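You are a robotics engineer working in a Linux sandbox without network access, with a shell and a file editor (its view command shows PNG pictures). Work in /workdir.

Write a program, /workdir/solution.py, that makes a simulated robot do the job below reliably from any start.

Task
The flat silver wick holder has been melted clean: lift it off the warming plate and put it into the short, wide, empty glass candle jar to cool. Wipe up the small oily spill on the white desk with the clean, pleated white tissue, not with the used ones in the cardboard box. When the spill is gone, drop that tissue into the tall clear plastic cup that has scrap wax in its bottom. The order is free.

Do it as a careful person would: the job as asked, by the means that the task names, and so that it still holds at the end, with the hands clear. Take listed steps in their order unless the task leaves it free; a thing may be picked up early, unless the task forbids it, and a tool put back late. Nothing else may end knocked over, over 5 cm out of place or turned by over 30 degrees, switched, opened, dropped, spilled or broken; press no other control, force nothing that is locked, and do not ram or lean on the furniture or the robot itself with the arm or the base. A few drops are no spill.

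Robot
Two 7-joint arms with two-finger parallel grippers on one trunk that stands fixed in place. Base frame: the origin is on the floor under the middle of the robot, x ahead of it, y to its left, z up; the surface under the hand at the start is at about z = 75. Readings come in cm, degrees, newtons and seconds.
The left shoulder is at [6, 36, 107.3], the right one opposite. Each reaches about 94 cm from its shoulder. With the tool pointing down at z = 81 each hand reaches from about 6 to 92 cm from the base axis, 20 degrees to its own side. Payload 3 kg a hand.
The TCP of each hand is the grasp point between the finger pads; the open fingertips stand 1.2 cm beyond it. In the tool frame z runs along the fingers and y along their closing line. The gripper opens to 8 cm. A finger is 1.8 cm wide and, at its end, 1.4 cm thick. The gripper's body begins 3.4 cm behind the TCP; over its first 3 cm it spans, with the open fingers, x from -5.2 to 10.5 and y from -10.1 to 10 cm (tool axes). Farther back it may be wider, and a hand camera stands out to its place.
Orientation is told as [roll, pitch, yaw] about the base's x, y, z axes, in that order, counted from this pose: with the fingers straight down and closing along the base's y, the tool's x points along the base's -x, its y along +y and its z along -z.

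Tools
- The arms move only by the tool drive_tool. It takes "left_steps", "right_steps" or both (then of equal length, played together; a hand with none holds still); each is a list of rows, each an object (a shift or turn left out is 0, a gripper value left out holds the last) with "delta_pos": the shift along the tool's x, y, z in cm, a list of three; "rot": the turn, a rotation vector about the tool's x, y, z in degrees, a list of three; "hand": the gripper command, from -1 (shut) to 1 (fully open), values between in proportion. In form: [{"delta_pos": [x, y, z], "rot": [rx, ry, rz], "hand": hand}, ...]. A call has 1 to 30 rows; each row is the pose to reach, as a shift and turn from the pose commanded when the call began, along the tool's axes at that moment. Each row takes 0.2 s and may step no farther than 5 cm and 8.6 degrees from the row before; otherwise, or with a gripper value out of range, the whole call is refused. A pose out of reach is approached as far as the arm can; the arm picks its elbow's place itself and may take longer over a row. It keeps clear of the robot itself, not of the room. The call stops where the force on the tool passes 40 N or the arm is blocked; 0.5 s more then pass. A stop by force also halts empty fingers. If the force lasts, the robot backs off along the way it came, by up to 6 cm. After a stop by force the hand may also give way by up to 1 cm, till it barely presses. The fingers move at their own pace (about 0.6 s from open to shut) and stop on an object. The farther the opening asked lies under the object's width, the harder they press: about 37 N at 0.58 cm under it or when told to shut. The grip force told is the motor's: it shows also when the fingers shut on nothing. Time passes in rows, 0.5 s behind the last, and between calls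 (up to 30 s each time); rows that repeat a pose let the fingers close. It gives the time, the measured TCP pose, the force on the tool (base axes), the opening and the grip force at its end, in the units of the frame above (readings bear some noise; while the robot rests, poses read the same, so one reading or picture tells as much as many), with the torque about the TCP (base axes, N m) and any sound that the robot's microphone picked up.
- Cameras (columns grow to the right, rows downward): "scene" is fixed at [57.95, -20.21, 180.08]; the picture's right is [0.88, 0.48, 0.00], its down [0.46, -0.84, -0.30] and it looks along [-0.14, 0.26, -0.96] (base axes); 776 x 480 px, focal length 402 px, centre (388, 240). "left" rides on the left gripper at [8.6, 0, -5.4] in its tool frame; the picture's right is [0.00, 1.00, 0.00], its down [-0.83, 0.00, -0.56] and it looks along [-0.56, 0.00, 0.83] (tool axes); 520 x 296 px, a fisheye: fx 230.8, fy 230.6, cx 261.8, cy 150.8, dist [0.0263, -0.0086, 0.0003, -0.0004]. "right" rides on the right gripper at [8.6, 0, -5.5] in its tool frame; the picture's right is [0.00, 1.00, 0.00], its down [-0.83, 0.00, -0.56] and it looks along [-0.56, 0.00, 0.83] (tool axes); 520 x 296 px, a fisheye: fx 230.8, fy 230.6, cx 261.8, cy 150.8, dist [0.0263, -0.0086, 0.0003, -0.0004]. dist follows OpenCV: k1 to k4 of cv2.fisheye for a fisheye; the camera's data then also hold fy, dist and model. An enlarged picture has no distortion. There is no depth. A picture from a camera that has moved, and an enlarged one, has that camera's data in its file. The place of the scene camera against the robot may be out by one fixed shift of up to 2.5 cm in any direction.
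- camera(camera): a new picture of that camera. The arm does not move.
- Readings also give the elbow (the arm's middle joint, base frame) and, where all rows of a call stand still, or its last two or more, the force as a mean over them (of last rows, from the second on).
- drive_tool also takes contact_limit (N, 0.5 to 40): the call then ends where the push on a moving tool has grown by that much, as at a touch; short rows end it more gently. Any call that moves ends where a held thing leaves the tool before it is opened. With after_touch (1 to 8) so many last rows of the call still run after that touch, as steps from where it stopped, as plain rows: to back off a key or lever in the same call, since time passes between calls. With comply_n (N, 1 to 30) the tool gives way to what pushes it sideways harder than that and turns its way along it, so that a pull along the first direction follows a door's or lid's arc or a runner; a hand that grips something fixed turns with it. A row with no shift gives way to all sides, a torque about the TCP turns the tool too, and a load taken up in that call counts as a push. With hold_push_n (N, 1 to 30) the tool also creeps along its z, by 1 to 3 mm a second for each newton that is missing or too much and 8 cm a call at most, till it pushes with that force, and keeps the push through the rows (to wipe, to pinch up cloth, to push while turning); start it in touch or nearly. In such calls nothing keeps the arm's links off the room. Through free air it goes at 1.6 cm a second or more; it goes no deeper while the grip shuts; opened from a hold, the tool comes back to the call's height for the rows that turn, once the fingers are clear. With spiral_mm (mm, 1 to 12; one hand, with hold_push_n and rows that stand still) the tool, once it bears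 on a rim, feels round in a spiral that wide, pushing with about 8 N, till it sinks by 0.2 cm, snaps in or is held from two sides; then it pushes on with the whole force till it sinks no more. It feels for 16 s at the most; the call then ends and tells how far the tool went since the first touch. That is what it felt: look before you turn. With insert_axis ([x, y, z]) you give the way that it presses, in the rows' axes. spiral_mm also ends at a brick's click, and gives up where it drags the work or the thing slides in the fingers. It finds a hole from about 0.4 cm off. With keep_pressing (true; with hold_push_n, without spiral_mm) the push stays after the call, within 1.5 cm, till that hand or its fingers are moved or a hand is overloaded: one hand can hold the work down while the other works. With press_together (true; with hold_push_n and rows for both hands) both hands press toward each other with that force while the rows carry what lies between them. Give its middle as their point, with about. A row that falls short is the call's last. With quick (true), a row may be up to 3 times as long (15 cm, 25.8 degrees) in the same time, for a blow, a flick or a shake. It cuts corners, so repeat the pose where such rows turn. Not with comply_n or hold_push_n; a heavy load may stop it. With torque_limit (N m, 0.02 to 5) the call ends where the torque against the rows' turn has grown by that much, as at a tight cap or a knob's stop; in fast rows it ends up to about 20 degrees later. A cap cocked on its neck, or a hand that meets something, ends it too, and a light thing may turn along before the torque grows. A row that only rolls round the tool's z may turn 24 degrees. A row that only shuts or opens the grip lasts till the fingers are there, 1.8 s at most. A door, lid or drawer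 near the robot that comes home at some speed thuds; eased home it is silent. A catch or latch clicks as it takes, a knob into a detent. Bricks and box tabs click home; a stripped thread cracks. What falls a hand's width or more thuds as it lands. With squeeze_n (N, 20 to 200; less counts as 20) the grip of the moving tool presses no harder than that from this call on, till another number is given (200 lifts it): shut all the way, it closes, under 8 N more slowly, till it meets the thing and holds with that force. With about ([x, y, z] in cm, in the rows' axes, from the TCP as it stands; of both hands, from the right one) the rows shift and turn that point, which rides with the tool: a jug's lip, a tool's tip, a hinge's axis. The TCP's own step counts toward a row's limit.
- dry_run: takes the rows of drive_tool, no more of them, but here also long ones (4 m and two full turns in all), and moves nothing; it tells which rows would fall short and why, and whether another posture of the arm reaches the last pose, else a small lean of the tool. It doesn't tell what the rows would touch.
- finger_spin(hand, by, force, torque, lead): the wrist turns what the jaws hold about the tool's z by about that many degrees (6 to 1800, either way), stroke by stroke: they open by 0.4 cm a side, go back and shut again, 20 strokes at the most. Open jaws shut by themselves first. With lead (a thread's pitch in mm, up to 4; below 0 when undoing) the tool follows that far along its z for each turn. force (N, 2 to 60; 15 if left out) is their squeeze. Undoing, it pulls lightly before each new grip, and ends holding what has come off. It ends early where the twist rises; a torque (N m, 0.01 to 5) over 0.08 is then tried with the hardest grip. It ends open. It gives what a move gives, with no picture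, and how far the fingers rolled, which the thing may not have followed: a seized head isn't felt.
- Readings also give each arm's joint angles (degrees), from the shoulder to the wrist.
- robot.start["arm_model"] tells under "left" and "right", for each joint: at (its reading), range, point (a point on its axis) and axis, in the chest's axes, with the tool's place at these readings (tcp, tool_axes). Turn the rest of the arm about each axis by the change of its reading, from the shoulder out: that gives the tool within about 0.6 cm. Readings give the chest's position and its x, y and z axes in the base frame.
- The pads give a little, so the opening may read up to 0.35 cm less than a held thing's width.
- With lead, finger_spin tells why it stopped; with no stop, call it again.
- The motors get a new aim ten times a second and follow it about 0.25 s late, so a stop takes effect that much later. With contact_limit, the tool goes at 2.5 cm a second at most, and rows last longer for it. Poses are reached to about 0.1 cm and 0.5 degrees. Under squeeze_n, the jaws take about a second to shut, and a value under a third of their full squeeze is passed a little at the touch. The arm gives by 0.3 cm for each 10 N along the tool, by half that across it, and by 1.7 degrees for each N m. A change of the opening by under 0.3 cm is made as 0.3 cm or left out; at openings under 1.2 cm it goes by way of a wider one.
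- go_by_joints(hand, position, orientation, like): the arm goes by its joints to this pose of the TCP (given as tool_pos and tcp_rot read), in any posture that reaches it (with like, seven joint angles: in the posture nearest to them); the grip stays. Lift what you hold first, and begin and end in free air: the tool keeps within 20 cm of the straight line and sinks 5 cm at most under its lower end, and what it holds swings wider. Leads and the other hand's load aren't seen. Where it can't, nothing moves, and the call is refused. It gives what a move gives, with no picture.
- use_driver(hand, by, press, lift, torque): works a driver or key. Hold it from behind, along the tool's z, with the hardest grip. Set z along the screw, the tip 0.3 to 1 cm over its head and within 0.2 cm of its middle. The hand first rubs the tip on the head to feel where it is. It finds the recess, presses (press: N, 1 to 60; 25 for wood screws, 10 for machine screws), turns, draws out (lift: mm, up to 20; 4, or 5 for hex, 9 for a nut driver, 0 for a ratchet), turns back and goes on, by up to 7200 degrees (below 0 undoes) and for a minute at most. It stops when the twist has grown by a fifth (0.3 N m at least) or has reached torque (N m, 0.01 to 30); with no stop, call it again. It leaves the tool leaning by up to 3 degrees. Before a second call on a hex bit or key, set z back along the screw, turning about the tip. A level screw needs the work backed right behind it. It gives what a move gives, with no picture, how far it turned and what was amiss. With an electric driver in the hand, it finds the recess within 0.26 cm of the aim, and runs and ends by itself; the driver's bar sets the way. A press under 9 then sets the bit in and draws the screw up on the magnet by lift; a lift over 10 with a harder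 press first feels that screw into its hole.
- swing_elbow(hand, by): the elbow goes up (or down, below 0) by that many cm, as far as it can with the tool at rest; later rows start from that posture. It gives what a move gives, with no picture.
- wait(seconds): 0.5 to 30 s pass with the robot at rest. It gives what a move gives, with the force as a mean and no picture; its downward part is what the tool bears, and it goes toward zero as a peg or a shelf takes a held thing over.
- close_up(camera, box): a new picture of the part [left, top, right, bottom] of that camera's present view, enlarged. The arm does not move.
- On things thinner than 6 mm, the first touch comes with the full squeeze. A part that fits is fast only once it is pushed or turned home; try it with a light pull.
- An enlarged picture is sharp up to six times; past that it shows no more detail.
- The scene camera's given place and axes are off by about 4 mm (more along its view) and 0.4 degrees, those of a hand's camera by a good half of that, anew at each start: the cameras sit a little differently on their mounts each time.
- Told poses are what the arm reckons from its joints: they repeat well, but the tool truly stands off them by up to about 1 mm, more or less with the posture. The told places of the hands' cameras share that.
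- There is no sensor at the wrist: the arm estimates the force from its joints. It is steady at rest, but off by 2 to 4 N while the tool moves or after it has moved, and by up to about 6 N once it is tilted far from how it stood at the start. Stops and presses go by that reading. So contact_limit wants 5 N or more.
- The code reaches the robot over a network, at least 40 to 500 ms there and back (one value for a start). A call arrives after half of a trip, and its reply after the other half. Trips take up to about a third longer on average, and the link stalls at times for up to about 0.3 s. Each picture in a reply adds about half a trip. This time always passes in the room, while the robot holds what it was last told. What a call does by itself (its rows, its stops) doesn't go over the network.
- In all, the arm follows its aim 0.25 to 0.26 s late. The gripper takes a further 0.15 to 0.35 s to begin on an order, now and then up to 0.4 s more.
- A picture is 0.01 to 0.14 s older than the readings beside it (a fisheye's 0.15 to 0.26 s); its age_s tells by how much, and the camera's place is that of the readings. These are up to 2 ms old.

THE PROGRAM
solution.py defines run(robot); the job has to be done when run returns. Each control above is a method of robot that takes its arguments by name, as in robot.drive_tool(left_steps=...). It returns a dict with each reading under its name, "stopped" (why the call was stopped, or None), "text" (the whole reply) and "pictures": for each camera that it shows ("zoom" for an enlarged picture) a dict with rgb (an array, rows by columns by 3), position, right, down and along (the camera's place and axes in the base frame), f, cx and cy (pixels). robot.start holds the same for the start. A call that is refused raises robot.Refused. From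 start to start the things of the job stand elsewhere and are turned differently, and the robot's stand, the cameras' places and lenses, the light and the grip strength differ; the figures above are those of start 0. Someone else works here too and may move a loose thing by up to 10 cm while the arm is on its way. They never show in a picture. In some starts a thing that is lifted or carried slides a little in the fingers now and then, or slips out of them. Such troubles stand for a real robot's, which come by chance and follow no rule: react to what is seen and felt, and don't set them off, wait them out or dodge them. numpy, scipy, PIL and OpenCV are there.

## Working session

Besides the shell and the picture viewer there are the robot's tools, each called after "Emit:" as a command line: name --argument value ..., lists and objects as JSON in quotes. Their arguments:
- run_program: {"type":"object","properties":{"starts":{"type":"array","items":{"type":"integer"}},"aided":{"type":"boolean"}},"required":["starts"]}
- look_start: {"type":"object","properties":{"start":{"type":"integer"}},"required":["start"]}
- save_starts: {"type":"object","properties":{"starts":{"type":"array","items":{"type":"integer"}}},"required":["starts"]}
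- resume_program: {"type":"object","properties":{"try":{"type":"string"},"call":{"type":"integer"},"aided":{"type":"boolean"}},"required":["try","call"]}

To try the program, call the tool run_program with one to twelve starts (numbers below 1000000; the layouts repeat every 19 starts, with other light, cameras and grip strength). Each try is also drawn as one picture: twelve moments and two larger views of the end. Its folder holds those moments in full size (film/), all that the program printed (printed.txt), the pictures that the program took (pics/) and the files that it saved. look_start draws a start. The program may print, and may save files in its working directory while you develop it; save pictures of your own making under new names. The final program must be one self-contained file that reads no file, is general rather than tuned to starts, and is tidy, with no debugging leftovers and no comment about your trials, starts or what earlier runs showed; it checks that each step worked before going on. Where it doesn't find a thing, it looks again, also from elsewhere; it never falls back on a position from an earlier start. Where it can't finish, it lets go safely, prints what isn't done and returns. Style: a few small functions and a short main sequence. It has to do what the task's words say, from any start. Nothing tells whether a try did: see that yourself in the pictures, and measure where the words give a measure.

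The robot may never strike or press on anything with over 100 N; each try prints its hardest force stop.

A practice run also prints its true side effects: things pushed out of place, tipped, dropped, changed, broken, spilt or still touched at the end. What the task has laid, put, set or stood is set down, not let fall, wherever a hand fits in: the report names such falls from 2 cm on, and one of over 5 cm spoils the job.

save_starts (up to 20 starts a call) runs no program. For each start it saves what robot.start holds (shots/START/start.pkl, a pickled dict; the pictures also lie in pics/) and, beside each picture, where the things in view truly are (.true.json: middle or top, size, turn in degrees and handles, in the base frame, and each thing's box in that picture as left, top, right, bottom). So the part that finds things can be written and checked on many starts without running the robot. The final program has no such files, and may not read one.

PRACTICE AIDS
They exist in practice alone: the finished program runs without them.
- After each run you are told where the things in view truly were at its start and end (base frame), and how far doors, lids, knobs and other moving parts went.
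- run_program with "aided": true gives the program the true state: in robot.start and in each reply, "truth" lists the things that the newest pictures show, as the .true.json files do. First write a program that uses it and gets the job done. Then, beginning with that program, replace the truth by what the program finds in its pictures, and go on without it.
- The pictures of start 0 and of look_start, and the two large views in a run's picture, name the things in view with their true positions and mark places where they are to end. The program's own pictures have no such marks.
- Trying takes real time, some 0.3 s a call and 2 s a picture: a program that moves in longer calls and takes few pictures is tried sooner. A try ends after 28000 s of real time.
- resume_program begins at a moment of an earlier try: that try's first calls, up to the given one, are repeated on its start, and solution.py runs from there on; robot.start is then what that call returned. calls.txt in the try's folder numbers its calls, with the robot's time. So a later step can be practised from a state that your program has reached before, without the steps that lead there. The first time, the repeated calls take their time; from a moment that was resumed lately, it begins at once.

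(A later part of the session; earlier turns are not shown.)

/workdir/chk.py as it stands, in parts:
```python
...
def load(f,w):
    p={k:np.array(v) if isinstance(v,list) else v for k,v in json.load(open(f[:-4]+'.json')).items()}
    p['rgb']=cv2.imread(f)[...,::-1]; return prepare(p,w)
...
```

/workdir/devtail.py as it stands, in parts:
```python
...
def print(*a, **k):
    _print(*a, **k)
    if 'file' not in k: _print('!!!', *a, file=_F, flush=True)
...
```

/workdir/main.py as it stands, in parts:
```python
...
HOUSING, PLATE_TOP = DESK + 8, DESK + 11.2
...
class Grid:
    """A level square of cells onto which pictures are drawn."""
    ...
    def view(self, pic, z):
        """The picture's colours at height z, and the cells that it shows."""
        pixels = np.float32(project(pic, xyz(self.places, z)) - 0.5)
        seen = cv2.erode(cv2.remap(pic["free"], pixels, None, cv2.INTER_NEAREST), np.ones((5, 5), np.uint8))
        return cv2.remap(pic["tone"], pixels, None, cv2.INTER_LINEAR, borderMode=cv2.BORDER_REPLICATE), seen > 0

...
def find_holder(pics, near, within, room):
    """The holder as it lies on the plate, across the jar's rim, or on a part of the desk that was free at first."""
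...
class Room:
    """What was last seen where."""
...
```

Emit:
run_program --starts '[2073,2074,2075,2076,2077,2078,2079,2080,2081,2082]' --aided false

```text
start 2073: the program ran to its end; ended at 290 s after 165 calls; force stops 0; side effects: none; picture: runs/048_start2073/film.png
truly, at the start (base frame, cm): waxy wick holder middle [55.7, 35.3, 86.6], turned -81.0 degrees; empty candle jar middle [40.8, 39.5, 79.4], turned 175.0 degrees; tissue middle [53.9, -2.7, 75.5], its own corners [[46.7, -1.7, 75.0], [52.5, -9.8, 75.2], [61.1, -3.8, 75.4], [55.1, 4.5, 75.0]], 85% lying open; plastic cup middle [77.5, -8.0, 82.5], turned -84.0 degrees; front box flap middle [82.1, 13.1, 97.4], turned to 181.1 degrees (shut 0.0, open 200.0); right box flap middle [95.5, -0.9, 100.2], turned to 136.1 degrees (shut 0.0, open 200.0); used tissue middle [87.8, 12.9, 95.9], its own corners [[85.9, 13.3, 98.5], [86.5, 11.3, 97.9], [91.2, 9.5, 94.3], [87.9, 17.5, 95.4]], 90% lying open; warming plate dial middle [50.2, 27.5, 79.5], turned to 0.0 degrees (shut 0.0, open 210.0); warming plate middle [59.1, 30.1, 80.6], turned -82.0 degrees; soft wad of shredded paper middle [91.3, 7.9, 89.8]
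truly, at the end (base frame, cm): waxy wick holder middle [40.9, 39.1, 80.3], turned -59.0 degrees; empty candle jar middle [40.6, 39.6, 79.4], turned 174.0 degrees; tissue middle [77.5, -8.3, 78.6], its own corners [[79.9, -9.6, 77.6], [77.8, -10.9, 80.7], [76.1, -10.3, 77.4], [78.2, -6.5, 77.6]], 17% lying open; plastic cup middle [77.5, -8.0, 82.5], turned -85.0 degrees; heat gun switch middle [55.9, 64.0, 80.3], turned to -0.0 degrees (shut 0.0, open 24.0); heat gun middle [55.0, 60.2, 77.4], turned -103.0 degrees; warming plate dial middle [50.2, 27.5, 79.5], turned to 0.0 degrees (shut 0.0, open 210.0); warming plate middle [59.1, 30.1, 80.6], turned -82.0 degrees; fan rotor middle [47.3, -76.1, 82.4], turned to 0.0 degrees (shut 0.0, open 360.0); fan head middle [47.4, -77.1, 82.4], turned to -0.0 degrees (shut 0.0, open 25.0); heat gun cord middle [59.9, 85.1, 94.7]
truly, parts that move: front box flap turns from 0 (shut) to 200 (open) degrees: 181.1 at the start, 181.1 to 181.1 on the way, 181.1 at the end; right box flap turns from 0 (shut) to 200 (open) degrees: 136.1 at the start, 136.1 to 136.1 on the way, 136.1 at the end; warming plate dial turns from 0 (shut) to 210 (open) degrees: 0 at the start, 0 to 0 on the way, 0 at the end; warming plate switch turns from 0 (shut) to 24 (open) degrees: -0 at the start, -0 to -0 on the way, -0 at the end; left box flap turns from 0 (shut) to 200 (open) degrees: 158.1 at the start, 158.1 to 158.1 on the way, 158.1 at the end; tare key slides from 0 (shut) to 2 (open) mm: -0 at the start, -0 to -0 on the way, -0 at the end; back box flap turns from 0 (shut) to 200 (open) degrees: 89 at the start, 89 to 89 on the way, 89 at the end; fan rotor turns from 0 (shut) to 360 (open) degrees: 0 at the start, 0 to 0 on the way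, 0 at the end
Looking again: the wick holder is no longer where it was

start 2074: the program ran to its end; ended at 287 s after 157 calls; force stops 0; side effects: none; picture: runs/048_start2074/film.png
truly, at the start (base frame, cm): waxy wick holder middle [62.0, 26.6, 86.6], turned 4.0 degrees; empty candle jar middle [33.1, 8.0, 79.4], turned -28.0 degrees; tissue middle [58.9, -12.7, 75.5], its own corners [[51.7, -11.7, 75.0], [57.5, -19.8, 75.2], [66.1, -13.8, 75.4], [60.1, -5.5, 75.0]], 85% lying open; plastic cup middle [67.0, -24.5, 82.5], turned 171.0 degrees; warming plate dial middle [55.2, 17.5, 79.5], turned to 0.0 degrees (shut 0.0, open 210.0); warming plate middle [64.1, 20.1, 80.6], turned -82.0 degrees; warming plate switch middle [66.8, 5.5, 80.6], turned to -0.0 degrees (shut 0.0, open 24.0); front box flap middle [87.1, 3.1, 97.4], turned to 181.1 degrees (shut 0.0, open 200.0)
truly, at the end (base frame, cm): waxy wick holder middle [33.4, 8.2, 80.3], turned 0.0 degrees; empty candle jar middle [32.9, 8.3, 79.4], turned -29.0 degrees; tissue middle [66.4, -24.4, 78.8], its own corners [[65.0, -23.2, 79.8], [66.5, -23.8, 78.7], [67.5, -27.3, 77.7], [64.9, -23.3, 77.7]], 13% lying open; plastic cup middle [67.0, -24.5, 82.5], turned 171.0 degrees; heat gun switch middle [60.8, 54.0, 80.3], turned to -0.0 degrees (shut 0.0, open 24.0); heat gun cord middle [64.9, 75.1, 94.7]; heat gun middle [60.0, 50.2, 77.4], turned -103.0 degrees
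truly, parts that move: warming plate dial turns from 0 (shut) to 210 (open) degrees: 0 at the start, 0 to 0 on the way, 0 at the end; warming plate switch turns from 0 (shut) to 24 (open) degrees: -0 at the start, -0 to -0 on the way, -0 at the end; front box flap turns from 0 (shut) to 200 (open) degrees: 181.1 at the start, 181.1 to 181.1 on the way, 181.1 at the end; heat gun switch turns from 0 (shut) to 24 (open) degrees: -0 at the start, -0 to -0 on the way, -0 at the end; left box flap turns from 0 (shut) to 200 (open) degrees: 158.1 at the start, 158.1 to 158.1 on the way, 158.1 at the end; right box flap turns from 0 (shut) to 200 (open) degrees: 136.1 at the start, 136.1 to 136.1 on the way, 136.1 at the end; tare key slides from 0 (shut) to 2 (open) mm: -0 at the start, -0 to -0 on the way, -0 at the end

start 2075: the program ran to its end; ended at 341 s after 189 calls; force stops 0; side effects: none; picture: runs/048_start2075/film.png
truly, at the start (base frame, cm): waxy wick holder middle [62.7, 23.6, 86.6], turned -94.0 degrees; empty candle jar middle [37.1, 27.8, 79.4], turned 10.0 degrees; tissue middle [58.9, -12.7, 75.5], its own corners [[51.7, -11.7, 75.0], [57.5, -19.8, 75.2], [66.1, -13.8, 75.4], [60.1, -5.5, 75.0]], 85% lying open; plastic cup middle [54.1, -26.3, 82.5], turned -22.0 degrees; warming plate dial middle [55.2, 17.5, 79.5], turned to 0.0 degrees (shut 0.0, open 210.0); warming plate middle [64.1, 20.1, 80.6], turned -82.0 degrees; warming plate switch middle [66.8, 5.5, 80.6], turned to -0.0 degrees (shut 0.0, open 24.0); front box flap middle [87.1, 3.1, 97.4], turned to 181.1 degrees (shut 0.0, open 200.0)
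truly, at the end (base frame, cm): waxy wick holder middle [36.8, 27.5, 80.3], turned -111.0 degrees; empty candle jar middle [37.0, 28.0, 79.4], turned 10.0 degrees; tissue middle [54.4, -25.7, 78.5], its own corners [[51.3, -27.0, 78.0], [53.6, -28.4, 77.6], [56.8, -26.2, 82.0], [54.3, -23.4, 78.3]], 15% lying open; plastic cup middle [54.1, -26.3, 82.5], turned -23.0 degrees; heat gun switch middle [60.8, 54.0, 80.3], turned to -0.0 degrees (shut 0.0, open 24.0); heat gun cord middle [64.9, 75.1, 94.7]; heat gun middle [60.0, 50.2, 77.4], turned -103.0 degrees
truly, parts that move: warming plate dial turns from 0 (shut) to 210 (open) degrees: 0 at the start, 0 to 0 on the way, 0 at the end; warming plate switch turns from 0 (shut) to 24 (open) degrees: -0 at the start, -0 to -0 on the way, -0 at the end; front box flap turns from 0 (shut) to 200 (open) degrees: 181.1 at the start, 181.1 to 181.1 on the way, 181.1 at the end; heat gun switch turns from 0 (shut) to 24 (open) degrees: -0 at the start, -0 to -0 on the way, -0 at the end; left box flap turns from 0 (shut) to 200 (open) degrees: 158.1 at the start, 158.1 to 158.1 on the way, 158.1 at the end; tare key slides from 0 (shut) to 2 (open) mm: -0 at the start, -0 to -0 on the way, -0 at the end; right box flap turns from 0 (shut) to 200 (open) degrees: 136.1 at the start, 136.1 to 136.1 on the way, 136.1 at the end
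Looking again: the holder is not in the fingers
Looking again: the wick holder is no longer where it was

start 2076: the program ran to its end; ended at 287 s after 148 calls; force stops 0; side effects: none; picture: runs/048_start2076/film.png
truly, at the start (base frame, cm): waxy wick holder middle [62.7, 17.0, 86.6], turned -113.0 degrees; empty candle jar middle [34.2, 19.8, 79.4], turned 24.0 degrees; tissue middle [58.9, -12.7, 75.5], its own corners [[51.7, -11.7, 75.0], [57.5, -19.8, 75.2], [66.1, -13.8, 75.4], [60.1, -5.5, 75.0]], 85% lying open; plastic cup middle [80.8, -22.1, 82.5], turned 146.0 degrees; front box flap middle [87.1, 3.1, 97.4], turned to 181.1 degrees (shut 0.0, open 200.0); used tissue middle [92.8, 2.9, 95.9], its own corners [[90.9, 3.3, 98.5], [91.5, 1.3, 97.9], [96.2, -0.5, 94.3], [92.9, 7.5, 95.4]], 90% lying open; left box flap middle [99.4, 19.0, 98.8], turned to 158.1 degrees (shut 0.0, open 200.0); warming plate middle [64.1, 20.1, 80.6], turned -82.0 degrees; warming plate switch middle [66.8, 5.6, 80.6], turned to -0.0 degrees (shut 0.0, open 24.0); warming plate dial middle [55.2, 17.5, 79.5], turned to 0.0 degrees (shut 0.0, open 210.0); pressed bale of shredded paper middle [95.7, 8.8, 90.4], turned -88.0 degrees; used tissue middle [100.3, 7.9, 95.1], its own corners [[95.4, 9.9, 95.0], [94.8, 3.0, 93.8], [108.0, 5.8, 95.0], [105.1, 14.8, 95.2]], 100% lying open; gold spoon middle [97.3, 34.3, 92.6], turned -27.0 degrees
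truly, at the end (base frame, cm): waxy wick holder middle [33.8, 19.5, 80.3], turned -118.0 degrees; empty candle jar middle [34.2, 20.0, 79.4], turned 23.0 degrees; tissue middle [80.4, -21.7, 78.8], its own corners [[80.9, -19.1, 80.0], [80.3, -22.0, 81.6], [79.0, -20.3, 78.3], [80.3, -20.5, 77.4]], 12% lying open; plastic cup middle [80.8, -22.1, 82.5], turned 146.0 degrees; heat gun switch middle [60.8, 54.1, 80.3], turned to -0.0 degrees (shut 0.0, open 24.0); heat gun cord middle [64.8, 75.1, 94.7]; heat gun middle [60.0, 50.2, 77.4], turned -103.0 degrees
truly, parts that move: front box flap turns from 0 (shut) to 200 (open) degrees: 181.1 at the start, 181.1 to 181.1 on the way, 181.1 at the end; left box flap turns from 0 (shut) to 200 (open) degrees: 158.1 at the start, 158.1 to 158.1 on the way, 158.1 at the end; warming plate switch turns from 0 (shut) to 24 (open) degrees: -0 at the start, -0 to -0 on the way, -0 at the end; warming plate dial turns from 0 (shut) to 210 (open) degrees: 0 at the start, 0 to 0 on the way, 0 at the end; heat gun switch turns from 0 (shut) to 24 (open) degrees: -0 at the start, -0 to -0 on the way, -0 at the end; right box flap turns from 0 (shut) to 200 (open) degrees: 136.1 at the start, 136.1 to 136.1 on the way, 136.1 at the end; tare key slides from 0 (shut) to 2 (open) mm: -0 at the start, -0 to -0 on the way, -0 at the end

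start 2077: the program ran to its end; ended at 279 s after 146 calls; force stops 0; side effects: none; picture: runs/048_start2077/film.png
truly, at the start (base frame, cm): waxy wick holder middle [68.5, 22.3, 86.6], turned -16.0 degrees; empty candle jar middle [50.3, -1.7, 79.4], turned 36.0 degrees; tissue middle [63.9, -12.7, 75.5], its own corners [[56.7, -11.7, 75.0], [62.5, -19.8, 75.2], [71.1, -13.8, 75.4], [65.1, -5.5, 75.0]], 85% lying open; plastic cup middle [72.6, -28.7, 82.5], turned -44.0 degrees; warming plate dial middle [60.2, 17.5, 79.5], turned to 0.0 degrees (shut 0.0, open 210.0); warming plate middle [69.1, 20.1, 80.6], turned -82.0 degrees
truly, at the end (base frame, cm): waxy wick holder middle [50.5, -2.0, 80.3], turned -16.0 degrees; empty candle jar middle [49.8, -1.9, 79.4], turned 36.0 degrees; tissue middle [71.8, -28.7, 78.5], its own corners [[70.7, -27.2, 77.4], [70.9, -30.9, 79.2], [72.3, -30.7, 77.4], [70.9, -27.1, 77.5]], 13% lying open; plastic cup middle [72.6, -28.7, 82.5], turned -44.0 degrees; heat gun switch middle [65.8, 54.1, 80.3], turned to -0.0 degrees (shut 0.0, open 24.0); heat gun cord middle [69.8, 75.1, 94.7]; heat gun middle [65.0, 50.2, 77.4], turned -103.0 degrees
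truly, parts that move: warming plate dial turns from 0 (shut) to 210 (open) degrees: 0 at the start, 0 to 0 on the way, 0 at the end; warming plate switch turns from 0 (shut) to 24 (open) degrees: -0 at the start, -0 to -0 on the way, -0 at the end; front box flap turns from 0 (shut) to 200 (open) degrees: 181.1 at the start, 181.1 to 181.1 on the way, 181.1 at the end; heat gun switch turns from 0 (shut) to 24 (open) degrees: -0 at the start, -0 to -0 on the way, -0 at the end; left box flap turns from 0 (shut) to 200 (open) degrees: 158.1 at the start, 158.1 to 158.1 on the way, 158.1 at the end; tare key slides from 0 (shut) to 2 (open) mm: -0 at the start, -0 to -0 on the way, -0 at the end; right box flap turns from 0 (shut) to 200 (open) degrees: 136.1 at the start, 136.1 to 136.1 on the way, 136.1 at the end

start 2078: the program ran to its end; ended at 264 s after 146 calls; force stops 0; side effects: none; picture: runs/048_start2078/film.png
truly, at the start (base frame, cm): waxy wick holder middle [65.6, 16.1, 86.6], turned 27.0 degrees; empty candle jar middle [33.1, 5.0, 79.4], turned 178.0 degrees; tissue middle [58.9, -12.7, 75.5], its own corners [[51.7, -11.7, 75.0], [57.5, -19.8, 75.2], [66.1, -13.8, 75.4], [60.1, -5.5, 75.0]], 85% lying open; plastic cup middle [74.6, -7.8, 82.5], turned -120.0 degrees; warming plate dial middle [55.2, 17.5, 79.5], turned to 0.0 degrees (shut 0.0, open 210.0); warming plate middle [64.1, 20.1, 80.6], turned -82.0 degrees
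truly, at the end (base frame, cm): waxy wick holder middle [33.4, 5.1, 80.3], turned 27.0 degrees; empty candle jar middle [32.9, 4.9, 79.4], turned 178.0 degrees; tissue middle [74.5, -7.4, 78.3], its own corners [[73.3, -5.3, 80.9], [72.6, -8.9, 77.7], [77.5, -8.5, 79.2], [73.6, -7.4, 77.4]], 16% lying open; plastic cup middle [74.6, -7.8, 82.5], turned -120.0 degrees; heat gun switch middle [60.8, 54.1, 80.3], turned to -0.0 degrees (shut 0.0, open 24.0); heat gun cord middle [64.8, 75.1, 94.7]; heat gun middle [60.0, 50.2, 77.4], turned -103.0 degrees
truly, parts that move: warming plate dial turns from 0 (shut) to 210 (open) degrees: 0 at the start, 0 to 0 on the way, 0 at the end; warming plate switch turns from 0 (shut) to 24 (open) degrees: -0 at the start, -0 to -0 on the way, -0 at the end; front box flap turns from 0 (shut) to 200 (open) degrees: 181.1 at the start, 181.1 to 181.1 on the way, 181.1 at the end; heat gun switch turns from 0 (shut) to 24 (open) degrees: -0 at the start, -0 to -0 on the way, -0 at the end; left box flap turns from 0 (shut) to 200 (open) degrees: 158.1 at the start, 158.1 to 158.1 on the way, 158.1 at the end; tare key slides from 0 (shut) to 2 (open) mm: -0 at the start, -0 to -0 on the way, -0 at the end; right box flap turns from 0 (shut) to 200 (open) degrees: 136.1 at the start, 136.1 to 136.1 on the way, 136.1 at the end; back box flap turns from 0 (shut) to 200 (open) degrees: 89 at the start, 89 to 89 on the way, 89 at the end

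start 2079: the program ran to its end; ended at 248 s after 144 calls; force stops 0; side effects: none; picture: runs/048_start2079/film.png
truly, at the start (base frame, cm): waxy wick holder middle [65.4, 22.2, 86.6], turned -9.0 degrees; empty candle jar middle [45.8, 6.6, 79.4], turned 113.0 degrees; tissue middle [58.9, -7.7, 75.5], its own corners [[51.7, -6.7, 75.0], [57.5, -14.8, 75.2], [66.1, -8.8, 75.4], [60.1, -0.5, 75.0]], 85% lying open; plastic cup middle [65.5, -22.5, 82.5], turned 140.0 degrees; warming plate dial middle [55.2, 22.5, 79.5], turned to 0.0 degrees (shut 0.0, open 210.0); front box flap middle [87.1, 8.1, 97.4], turned to 181.1 degrees (shut 0.0, open 200.0); warming plate switch middle [66.8, 10.5, 80.6], turned to -0.0 degrees (shut 0.0, open 24.0); warming plate middle [64.1, 25.1, 80.6], turned -82.0 degrees
truly, at the end (base frame, cm): waxy wick holder middle [46.2, 6.6, 80.3], turned -13.0 degrees; empty candle jar middle [45.6, 6.7, 79.4], turned 114.0 degrees; tissue middle [64.4, -21.8, 78.9], its own corners [[63.6, -20.4, 81.9], [62.8, -23.6, 79.8], [63.5, -24.0, 77.8], [64.9, -19.7, 78.5]], 13% lying open; plastic cup middle [65.5, -22.5, 82.5], turned 140.0 degrees; heat gun switch middle [60.8, 59.0, 80.3], turned to -0.0 degrees (shut 0.0, open 24.0); heat gun middle [60.0, 55.2, 77.4], turned -103.0 degrees; heat gun cord middle [64.9, 80.1, 94.7]; warming plate dial middle [55.2, 22.5, 79.5], turned to 0.0 degrees (shut 0.0, open 210.0)
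truly, parts that move: warming plate dial turns from 0 (shut) to 210 (open) degrees: 0 at the start, 0 to 0 on the way, 0 at the end; front box flap turns from 0 (shut) to 200 (open) degrees: 181.1 at the start, 181.1 to 181.1 on the way, 181.1 at the end; warming plate switch turns from 0 (shut) to 24 (open) degrees: -0 at the start, -0 to -0 on the way, -0 at the end; left box flap turns from 0 (shut) to 200 (open) degrees: 158.1 at the start, 158.1 to 158.1 on the way, 158.1 at the end; right box flap turns from 0 (shut) to 200 (open) degrees: 136.1 at the start, 136.1 to 136.1 on the way, 136.1 at the end; tare key slides from 0 (shut) to 2 (open) mm: -0 at the start, -0 to -0 on the way, -0 at the end; heat gun switch turns from 0 (shut) to 24 (open) degrees: -0 at the start, -0 to -0 on the way, -0 at the end

start 2080: the program ran to its end; ended at 279 s after 146 calls; force stops 0; side effects: none; picture: runs/048_start2080/film.png
truly, at the start (base frame, cm): waxy wick holder middle [68.1, 22.5, 86.6], turned 49.0 degrees; empty candle jar middle [48.7, 34.0, 79.4], turned -36.0 degrees; tissue middle [63.9, -12.7, 75.5], its own corners [[56.7, -11.7, 75.0], [62.5, -19.8, 75.2], [71.1, -13.8, 75.4], [65.1, -5.5, 75.0]], 85% lying open; plastic cup middle [77.6, -19.4, 82.5], turned 48.0 degrees; warming plate dial middle [60.2, 17.5, 79.5], turned to 0.0 degrees (shut 0.0, open 210.0); warming plate middle [69.1, 20.1, 80.6], turned -82.0 degrees; warming plate switch middle [71.8, 5.5, 80.6], turned to -0.0 degrees (shut 0.0, open 24.0); front box flap middle [92.1, 3.1, 97.4], turned to 181.1 degrees (shut 0.0, open 200.0)
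truly, at the end (base frame, cm): waxy wick holder middle [48.4, 33.6, 80.3], turned 93.0 degrees; empty candle jar middle [48.4, 34.3, 79.4], turned -35.0 degrees; tissue middle [77.1, -17.8, 81.8], its own corners [[75.6, -16.6, 85.4], [74.7, -19.3, 78.6], [80.7, -19.6, 80.5], [77.1, -16.4, 84.8]], 15% lying open; plastic cup middle [77.6, -19.4, 82.5], turned 48.0 degrees; heat gun switch middle [65.8, 54.0, 80.3], turned to -0.0 degrees (shut 0.0, open 24.0); heat gun cord middle [69.9, 75.1, 94.7]; heat gun middle [65.0, 50.2, 77.4], turned -103.0 degrees
truly, parts that move: warming plate dial turns from 0 (shut) to 210 (open) degrees: 0 at the start, 0 to 0 on the way, 0 at the end; warming plate switch turns from 0 (shut) to 24 (open) degrees: -0 at the start, -0 to -0 on the way, -0 at the end; front box flap turns from 0 (shut) to 200 (open) degrees: 181.1 at the start, 181.1 to 181.1 on the way, 181.1 at the end; heat gun switch turns from 0 (shut) to 24 (open) degrees: -0 at the start, -0 to -0 on the way, -0 at the end; left box flap turns from 0 (shut) to 200 (open) degrees: 158.1 at the start, 158.1 to 158.1 on the way, 158.1 at the end; tare key slides from 0 (shut) to 2 (open) mm: -0 at the start, -0 to -0 on the way, -0 at the end; right box flap turns from 0 (shut) to 200 (open) degrees: 136.1 at the start, 136.1 to 136.1 on the way, 136.1 at the end

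start 2081: the program ran to its end; ended at 274 s after 156 calls; force stops 0; side effects: none; picture: runs/048_start2081/film.png
truly, at the start (base frame, cm): waxy wick holder middle [62.3, 28.2, 86.6], turned 162.0 degrees; empty candle jar middle [33.7, 32.2, 79.4], turned -93.0 degrees; tissue middle [58.9, -7.7, 75.5], its own corners [[51.7, -6.7, 75.0], [57.5, -14.8, 75.2], [66.1, -8.8, 75.4], [60.1, -0.5, 75.0]], 85% lying open; plastic cup middle [81.4, -17.6, 82.5], turned -48.0 degrees; warming plate middle [64.1, 25.1, 80.6], turned -82.0 degrees; warming plate dial middle [55.2, 22.5, 79.5], turned to 0.0 degrees (shut 0.0, open 210.0); warming plate switch middle [66.8, 10.6, 80.6], turned to -0.0 degrees (shut 0.0, open 24.0); front box flap middle [87.1, 8.1, 97.4], turned to 181.1 degrees (shut 0.0, open 200.0); used tissue middle [92.8, 7.9, 95.9], its own corners [[90.9, 8.3, 98.5], [91.5, 6.3, 97.9], [96.2, 4.5, 94.3], [92.9, 12.5, 95.4]], 90% lying open; left box flap middle [99.4, 24.0, 98.8], turned to 158.1 degrees (shut 0.0, open 200.0)
truly, at the end (base frame, cm): waxy wick holder middle [33.9, 32.0, 80.3], turned 104.0 degrees; empty candle jar middle [33.8, 32.4, 79.4], turned -92.0 degrees; tissue middle [81.5, -17.4, 78.4], its own corners [[80.9, -14.9, 78.2], [80.0, -17.7, 77.8], [82.1, -15.2, 77.4], [81.8, -16.0, 79.2]], 16% lying open; plastic cup middle [81.4, -17.6, 82.5], turned -48.0 degrees; heat gun switch middle [60.8, 59.1, 80.3], turned to -0.0 degrees (shut 0.0, open 24.0); heat gun middle [60.0, 55.2, 77.4], turned -103.0 degrees; heat gun cord middle [64.8, 80.1, 94.7]; warming plate dial middle [55.2, 22.5, 79.5], turned to 0.0 degrees (shut 0.0, open 210.0)
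truly, parts that move: warming plate dial turns from 0 (shut) to 210 (open) degrees: 0 at the start, 0 to 0 on the way, 0 at the end; warming plate switch turns from 0 (shut) to 24 (open) degrees: -0 at the start, -0 to -0 on the way, -0 at the end; front box flap turns from 0 (shut) to 200 (open) degrees: 181.1 at the start, 181.1 to 181.1 on the way, 181.1 at the end; left box flap turns from 0 (shut) to 200 (open) degrees: 158.1 at the start, 158.1 to 158.1 on the way, 158.1 at the end; tare key slides from 0 (shut) to 2 (open) mm: -0 at the start, -0 to -0 on the way, -0 at the end; right box flap turns from 0 (shut) to 200 (open) degrees: 136.1 at the start, 136.1 to 136.1 on the way, 136.1 at the end; heat gun switch turns from 0 (shut) to 24 (open) degrees: -0 at the start, -0 to -0 on the way, -0 at the end

start 2082: the program ran to its end; ended at 272 s after 178 calls; force stops 0; side effects: none; picture: runs/048_start2082/film.png
truly, at the start (base frame, cm): waxy wick holder middle [71.0, 15.7, 86.6], turned -58.0 degrees; empty candle jar middle [36.1, -0.3, 79.4], turned 53.0 degrees; tissue middle [63.9, -12.7, 75.5], its own corners [[56.7, -11.7, 75.0], [62.5, -19.8, 75.2], [71.1, -13.8, 75.4], [65.1, -5.5, 75.0]], 85% lying open; plastic cup middle [88.5, -28.3, 82.5], turned -124.0 degrees; warming plate dial middle [60.2, 17.5, 79.5], turned to 0.0 degrees (shut 0.0, open 210.0); warming plate middle [69.1, 20.1, 80.6], turned -82.0 degrees
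truly, at the end (base frame, cm): waxy wick holder middle [36.3, -0.6, 80.0], turned -46.0 degrees; empty candle jar middle [36.2, -0.5, 79.4], turned 54.0 degrees; tissue middle [87.4, -29.0, 79.4], its own corners [[85.7, -26.9, 82.1], [89.4, -31.2, 80.2], [88.0, -29.9, 77.4], [86.1, -26.6, 79.1]], 11% lying open; plastic cup middle [88.5, -28.3, 82.5], turned -124.0 degrees; heat gun switch middle [65.8, 54.0, 80.3], turned to -0.0 degrees (shut 0.0, open 24.0); heat gun middle [65.0, 50.2, 77.4], turned -103.0 degrees; heat gun cord middle [69.9, 75.1, 94.7]
truly, parts that move: warming plate dial turns from 0 (shut) to 210 (open) degrees: 0 at the start, 0 to 0 on the way, 0 at the end; warming plate switch turns from 0 (shut) to 24 (open) degrees: -0 at the start, -0 to -0 on the way, -0 at the end; front box flap turns from 0 (shut) to 200 (open) degrees: 181.1 at the start, 181.1 to 181.1 on the way, 181.1 at the end; heat gun switch turns from 0 (shut) to 24 (open) degrees: -0 at the start, -0 to -0 on the way, -0 at the end; left box flap turns from 0 (shut) to 200 (open) degrees: 158.1 at the start, 158.1 to 158.1 on the way, 158.1 at the end; tare key slides from 0 (shut) to 2 (open) mm: -0 at the start, -0 to -0 on the way, -0 at the end; right box flap turns from 0 (shut) to 200 (open) degrees: 136.1 at the start, 136.1 to 136.1 on the way, 136.1 at the end
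```

```bash
cd /workdir && cat chk.py | head -40; echo ------; cat t46.py; echo ------; python3 chk.py '048*'; python3 t46.py '048*'; for d in runs/048*; do echo "$d: $(cat $d/printed.txt | tr '\n' '|')"; done
```

```text
"""oil maps (before, last two looks) and the last scene view round the spill, from a run's own folder"""
import glob,json,sys,cv2,numpy as np
from multiprocessing import Pool
from main import *
cv2.setNumThreads(1)
def load(f,w):
    p={k:np.array(v) if isinstance(v,list) else v for k,v in json.load(open(f[:-4]+'.json')).items()}
    p['rgb']=cv2.imread(f)[...,::-1]; return prepare(p,w)
def one(d):
    F=[f for f in sorted(glob.glob(d+'/pics/*.png')) if '/000_' not in f]
    room=Room([load(f,8) for f in F[:8]],None); g=Grid(room.spill.place,7,.1); col=[]
    P=[load(f,.2) for f in F[8:] if 'right' in f]
    P=[p for p in P if abs(complex(*p['position'][:2])-g.centre)<9 and 100<p['position'][2]<110]
    for p in [P[0]]+P[-2:]:
        t,s=g.view(p,DESK); a=g.blur(oil(g,t),.15); a=a-np.median(a[s])
        im=cv2.applyColorMap(np.uint8(np.clip(a/.06*200+55,0,255)*s),cv2.COLORMAP_INFERNO); col.append(im)
        cv2.putText(im,f"{a[(np.abs(g.places-g.centre)<5)&s].max():.3f}",(3,135),0,.45,(255,255,255),1)
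    col.append(np.uint8(np.clip(np.exp(t[...,::-1])*200,0,255)))
    cv2.putText(col[0],d.split('start')[1],(3,12),0,.45,(255,255,255),1); return np.vstack(col)
if __name__=='__main__':
    D=sum((sorted(glob.glob('runs/'+p)) for p in sys.argv[1].split(',')),[])
    with Pool(2) as p: cv2.imwrite('viz/m.png',np.hstack(p.map(one,D)))
------
import cv2,numpy as np,sys,glob
ims=[]
for d in sorted(glob.glob('runs/'+sys.argv[1])):
    im=cv2.imread(sorted(glob.glob(d+'/film/*.png'))[-1]); im=cv2.resize(im,(512,320),interpolation=cv2.INTER_AREA)[10:290,70:470].copy()
    cv2.putText(im,d.split('start')[1],(5,20),0,.6,(0,0,255),2); ims.append(im)
while len(ims)%4: ims.append(ims[0]*0)
cv2.imwrite('viz/m.png',np.vstack([np.hstack(ims[k:k+4]) for k in range(0,len(ims),4)]))
------
runs/048_start2073: Looking again: the wick holder is no longer where it was|
runs/048_start2074: 
runs/048_start2075: Looking again: the holder is not in the fingers|Looking again: the wick holder is no longer where it was|
runs/048_start2076: 
runs/048_start2077: 
runs/048_start2078: 
runs/048_start2079: 
runs/048_start2080: 
runs/048_start2081: 
runs/048_start2082: 
```

```bash
cd /workdir && cp viz/m.png viz/end048.png && python3 chk.py '048*' && cp viz/m.png viz/oil048.png && ls -la viz/end048.png viz/oil048.png
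```

```text
-rw-r--r-- 1 agent agent 1388847 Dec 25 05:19 viz/end048.png
-rw-r--r-- 1 agent agent  931340 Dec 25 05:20 viz/oil048.png
```

View /workdir/viz/oil048.png

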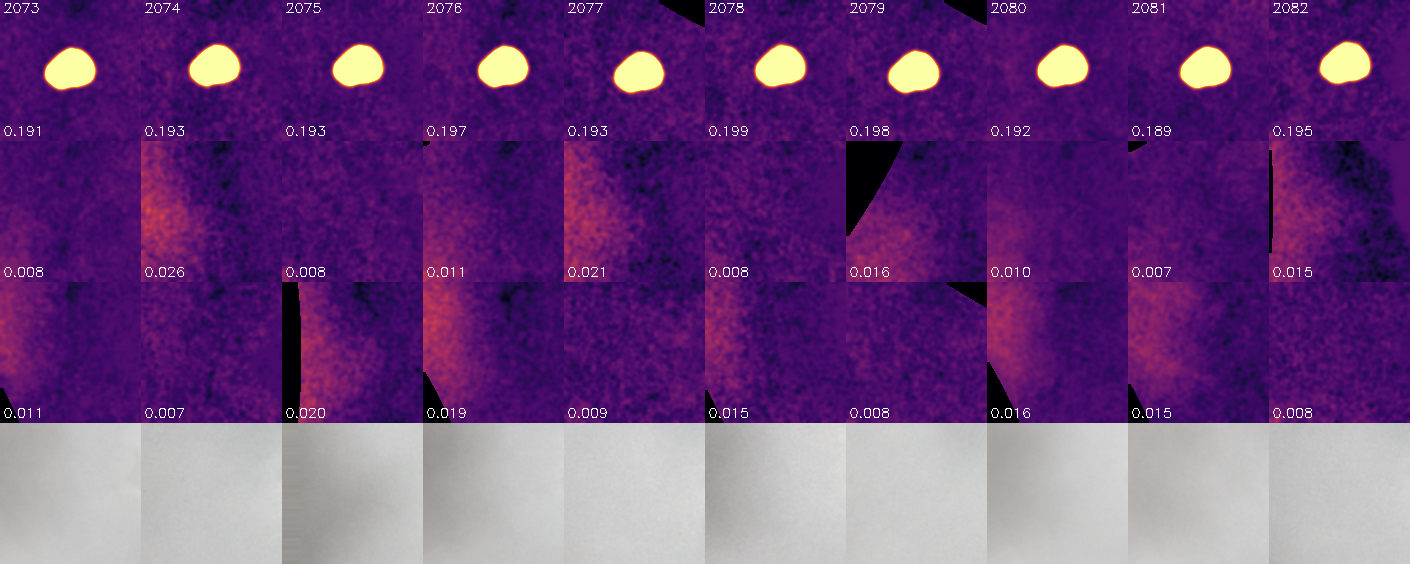

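View /workdir/viz/end048.png

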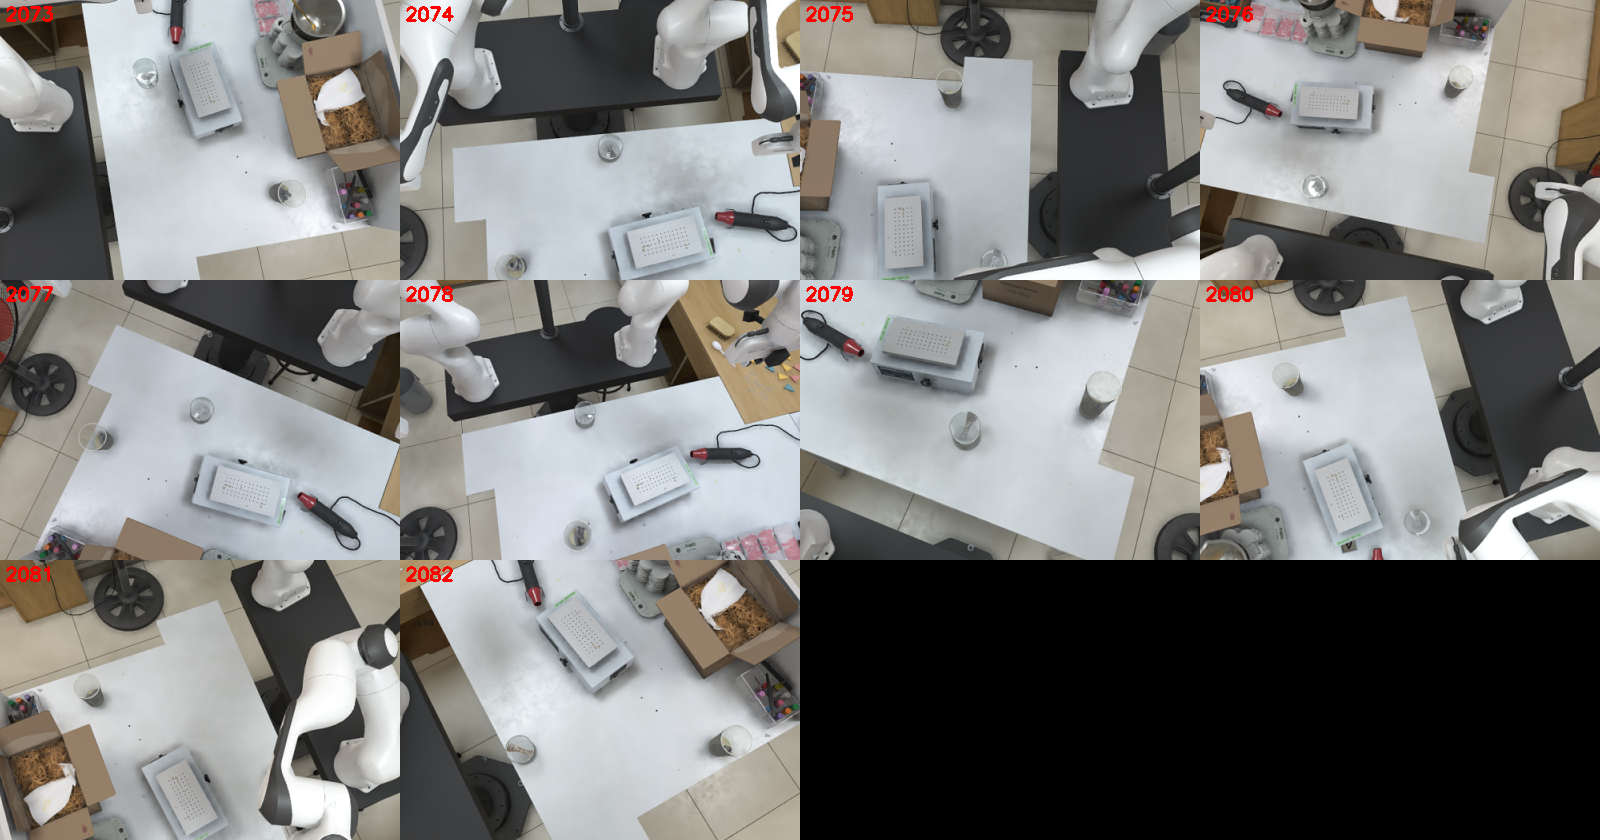

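```bash
cd /workdir && for s in 2073 2075 2082; do echo "=== $s"; cut -c1-170 runs/048_start$s/calls.txt | grep -v dry_run | sed -n 22,80p; done | head -200; ls runs/048_start2075
```

```text
=== 2073
22 22.1 s drive_tool
23 23.2 s wait
24 23.2 s camera
26 32.6 s drive_tool
27 35.1 s drive_tool
28 36.2 s wait
29 36.2 s camera
30 37.5 s drive_tool
32 42.1 s drive_tool
33 43.1 s wait
34 43.2 s camera
36 52.2 s drive_tool
37 53.2 s wait
38 53.3 s camera
39 63.8 s drive_tool
40 64.9 s wait
41 64.9 s camera
45 74.7 s drive_tool
46 75.8 s wait
47 75.8 s camera
48 76.7 s drive_tool
50 78.1 s drive_tool
51 79.1 s wait
52 79.2 s camera
54 87.0 s drive_tool
55 88.1 s wait
56 88.1 s camera
57 98.0 s drive_tool
58 99.0 s wait
59 99.1 s camera
60 107.4 s drive_tool
61 109.8 s drive_tool
62 110.6 s drive_tool
63 111.9 s drive_tool
64 113.3 s drive_tool
66 117.9 s drive_tool
67 119.0 s wait
68 119.0 s camera
69 122.1 s drive_tool
70 123.1 s wait
71 123.2 s camera
72 126.0 s drive_tool
73 127.9 s drive_tool
74 129.4 s wait
75 130.6 s drive_tool
76 133.5 s drive_tool
78 137.7 s drive_tool
79 138.7 s wait
80 138.8 s camera
82 143.7 s drive_tool
83 147.6 s drive_tool
84 148.7 s wait
85 148.7 s camera
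86 150.0 s drive_tool
88 151.4 s drive_tool
89 152.4 s wait
90 152.5 s camera
92 154.8 s drive_tool
93 155.8 s wait
=== 2075
22 21.0 s drive_tool
23 22.1 s wait
24 22.2 s camera
26 30.9 s drive_tool
27 33.2 s drive_tool
28 34.4 s wait
29 34.5 s camera
30 35.8 s drive_tool
32 38.4 s drive_tool
33 39.5 s wait
34 39.6 s camera
36 48.6 s drive_tool
37 49.8 s wait
38 49.9 s camera
39 60.5 s drive_tool
40 61.6 s wait
41 61.7 s camera
42 70.9 s drive_tool
43 73.6 s drive_tool
44 74.4 s drive_tool
45 76.1 s drive_tool
46 77.5 s drive_tool
48 78.3 s drive_tool
49 79.9 s wait
53 82.2 s drive_tool
54 83.3 s wait
55 83.4 s camera
56 85.0 s drive_tool
58 87.3 s drive_tool
59 88.4 s wait
60 88.5 s camera
62 97.4 s drive_tool
63 98.5 s wait
64 98.6 s camera
65 108.3 s drive_tool
66 109.4 s wait
67 109.5 s camera
71 119.0 s drive_tool
72 120.1 s wait
73 120.2 s camera
74 121.1 s drive_tool
76 123.4 s drive_tool
77 124.5 s wait
78 124.7 s camera
80 133.3 s drive_tool
81 134.4 s wait
82 134.6 s camera
83 144.4 s drive_tool
84 145.5 s wait
85 145.6 s camera
86 153.7 s drive_tool
87 156.4 s drive_tool
88 157.2 s drive_tool
89 158.9 s drive_tool
90 160.3 s drive_tool
92 164.4 s drive_tool
93 165.6 s wait
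94 165.7 s camera
95 169.0 s drive_tool
=== 2082
22 22.9 s drive_tool
23 24.1 s wait
24 24.2 s camera
26 34.2 s drive_tool
27 37.5 s drive_tool
28 38.6 s wait
29 38.8 s camera
30 40.2 s drive_tool
32 44.4 s drive_tool
33 45.5 s wait
34 45.7 s camera
36 59.4 s drive_tool
37 60.6 s wait
38 60.8 s camera
39 71.6 s drive_tool
40 72.8 s wait
41 73.0 s camera
42 82.2 s drive_tool
43 85.0 s drive_tool
44 85.9 s drive_tool
45 88.2 s drive_tool
46 89.7 s drive_tool
48 94.5 s drive_tool
49 95.7 s wait
50 95.9 s camera
51 99.2 s drive_tool
52 100.3 s wait
53 100.5 s camera
54 103.6 s drive_tool
55 105.4 s drive_tool
56 107.1 s wait
57 108.9 s drive_tool
58 111.2 s drive_tool
60 115.0 s drive_tool
61 116.2 s wait
62 116.4 s camera
64 124.2 s drive_tool
65 127.3 s drive_tool
66 130.8 s drive_tool
67 132.0 s wait
68 132.1 s camera
69 133.6 s drive_tool
71 135.6 s drive_tool
72 136.8 s wait
73 137.0 s camera
75 139.6 s drive_tool
76 140.8 s wait
77 141.0 s camera
78 145.2 s drive_tool
79 146.4 s wait
80 146.6 s camera
81 149.6 s drive_tool
82 151.9 s drive_tool
83 157.6 s drive_tool
84 159.9 s drive_tool
86 165.2 s drive_tool
87 168.1 s drive_tool
88 170.6 s drive_tool
89 172.2 s wait
calls.txt
film
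film.png
pics
printed.txt
solution.py
```

View /workdir/runs/048_start2075/film.png

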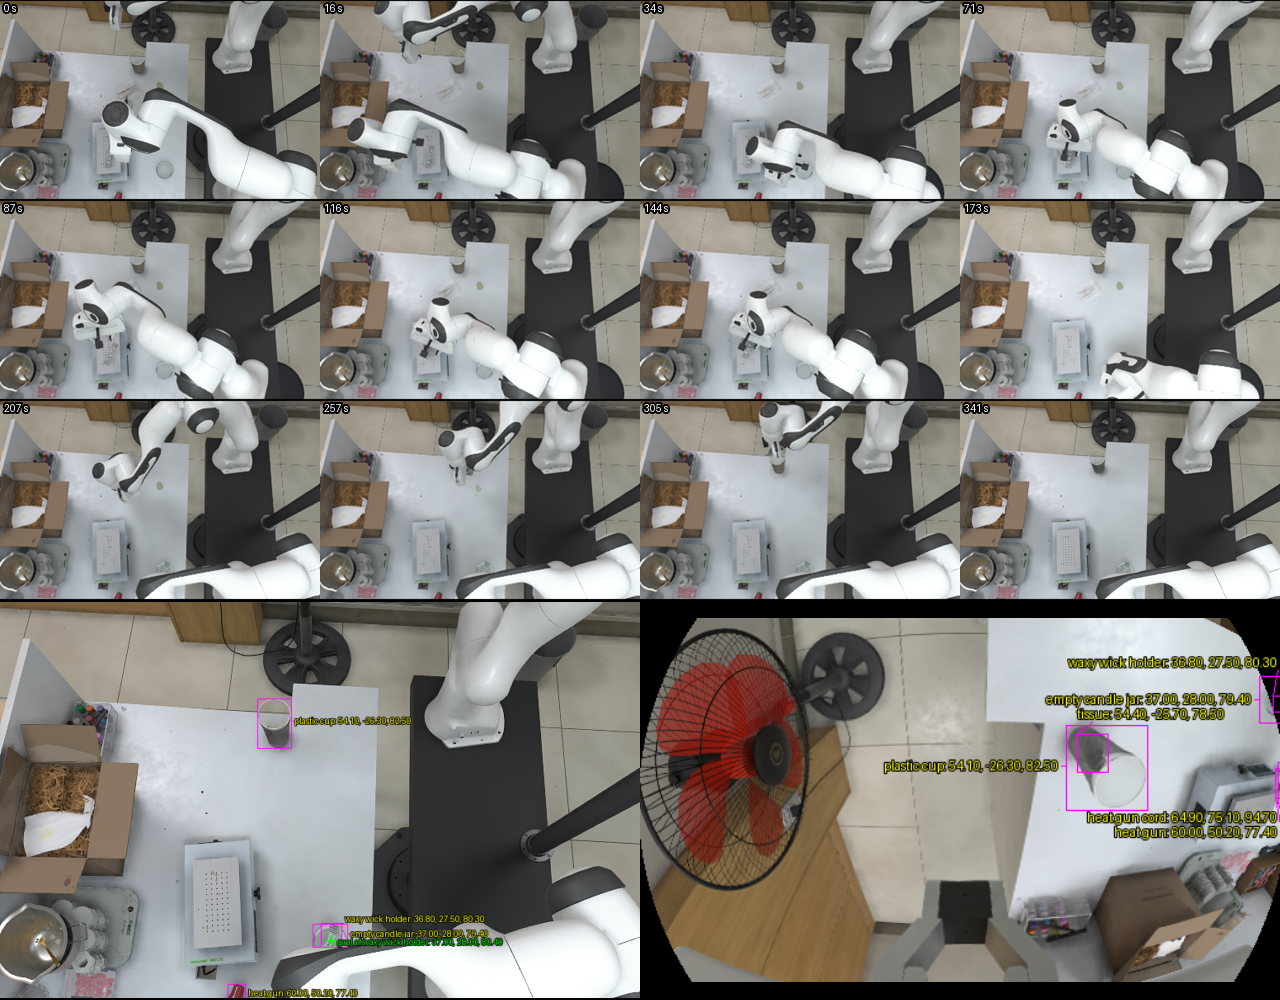

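```bash
cd /workdir && ls runs/048_start2073/pics | grep left.png | tr '\n' ' '; echo; ls runs/048_start2075/pics | grep left.png | tr '\n' ' '; echo; for s in 2073 2075 2082 2080; do echo $s dry=$(grep -c dry_run runs/048_start$s/calls.txt) cam=$(grep -c camera runs/048_start$s/calls.txt) drive=$(grep -c drive_tool runs/048_start$s/calls.txt); done
cat > t48.py <<'E'
import glob,cv2,numpy as np
from main import *
from chk import load
rows=[]
for s in (2073,2075):
    d=f'runs/048_start{s}'
    F=[f for f in sorted(glob.glob(d+'/pics/*.png')) if '/000_' not in f]
    room=Room([load(f,8) for f in F[:8]],None); g=Grid(room.plate.place,11,.1); row=[]
    for f in [f for f in F[8:] if 'left' in f][1:11]:
        p=load(f,5); t,seen=g.view(p,PLATE_TOP+.5)
        h=find_holder([p],room.plate.place,14,room)
        print(s,f[-12:],np.round(h.place,1),h.angle,round(float(h.score),2),h.z)
        im=np.uint8(np.clip(np.exp(t[...,::-1])*200,0,255)*seen[...,None]); im=cv2.resize(im,(160,160),interpolation=cv2.INTER_AREA)
        cv2.putText(im,f'{s} {f[-12:-9]}',(3,12),0,.45,(0,0,255),1); row.append(im)
    while len(row)<10: row.append(row[0]*0)
    rows.append(np.hstack(row))
cv2.imwrite('viz/m.png',np.vstack(rows))
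E
python3 t48.py; md5sum solution.py main.py
```

```text
000_left.png 003_left.png 010_left.png 017_left.png 024_left.png 035_left.png 041_left.png 046_left.png 050_left.png 057_left.png 063_left.png 068_left.png 072_left.png 083_left.png 087_left.png 098_left.png 
000_left.png 003_left.png 010_left.png 017_left.png 024_left.png 035_left.png 041_left.png 046_left.png 050_left.png 067_left.png 073_left.png 078_left.png 082_left.png 089_left.png 095_left.png 100_left.png 104_left.png 115_left.png 118_left.png 129_left.png 
2073 dry=25 cam=31 drive=75
2075 dry=27 cam=35 drive=88
2082 dry=60 cam=26 drive=64
2080 dry=20 cam=27 drive=69
2073 041_left.png (55.4+35.5j) 99 0.53 86.2
2073 046_left.png (55.4+35.4j) 99 0.43 86.2
2073 050_left.png (58.2+41.7j) 0 0.18 86.2
2073 057_left.png (56.7+41.8j) 18 0.18 86.2
2073 063_left.png (58.9+30.7j) 96 0.29 86.2
2073 068_left.png (58.8+30.8j) 96 0.42 86.2
2073 072_left.png (58.8+30.8j) 96 0.42 86.2
2073 083_left.png (63.1+39.5j) 174 0.21 86.2
2073 087_left.png (61.3+42.5j) 168 0.25 86.2
2073 098_left.png (47.1+26.9j) 87 0.18 75.0
2075 041_left.png (62.5+23.6j) 87 0.46 86.2
2075 046_left.png (62.5+23.8j) 87 0.41 86.2
2075 050_left.png (62.5+23.8j) 87 0.42 86.2
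2075 067_left.png (62.1+22.5j) 72 0.34 86.2
2075 073_left.png (62.1+22.3j) 69 0.5 86.2
2075 078_left.png (62.1+22.5j) 69 0.49 86.2
2075 082_left.png (63.3+19.6j) 72 0.2 86.2
2075 089_left.png (63.3+19.7j) 69 0.37 86.2
2075 095_left.png (63.2+19.5j) 69 0.37 86.2
2075 100_left.png (63.2+19.7j) 72 0.47 86.2
4e4b548a28cfd67732ee49f7d2c55100  solution.py
4e4b548a28cfd67732ee49f7d2c55100  main.py
```

View /workdir/viz/m.png

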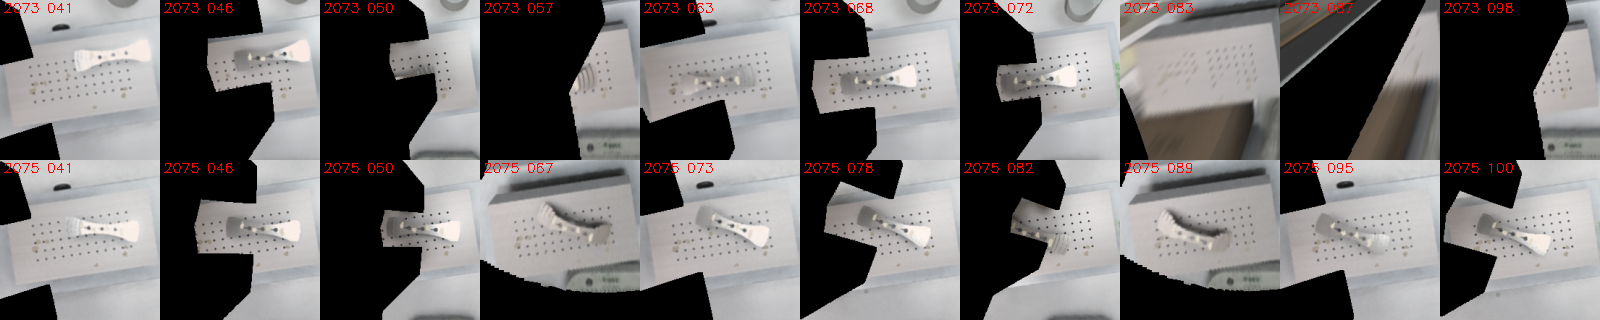

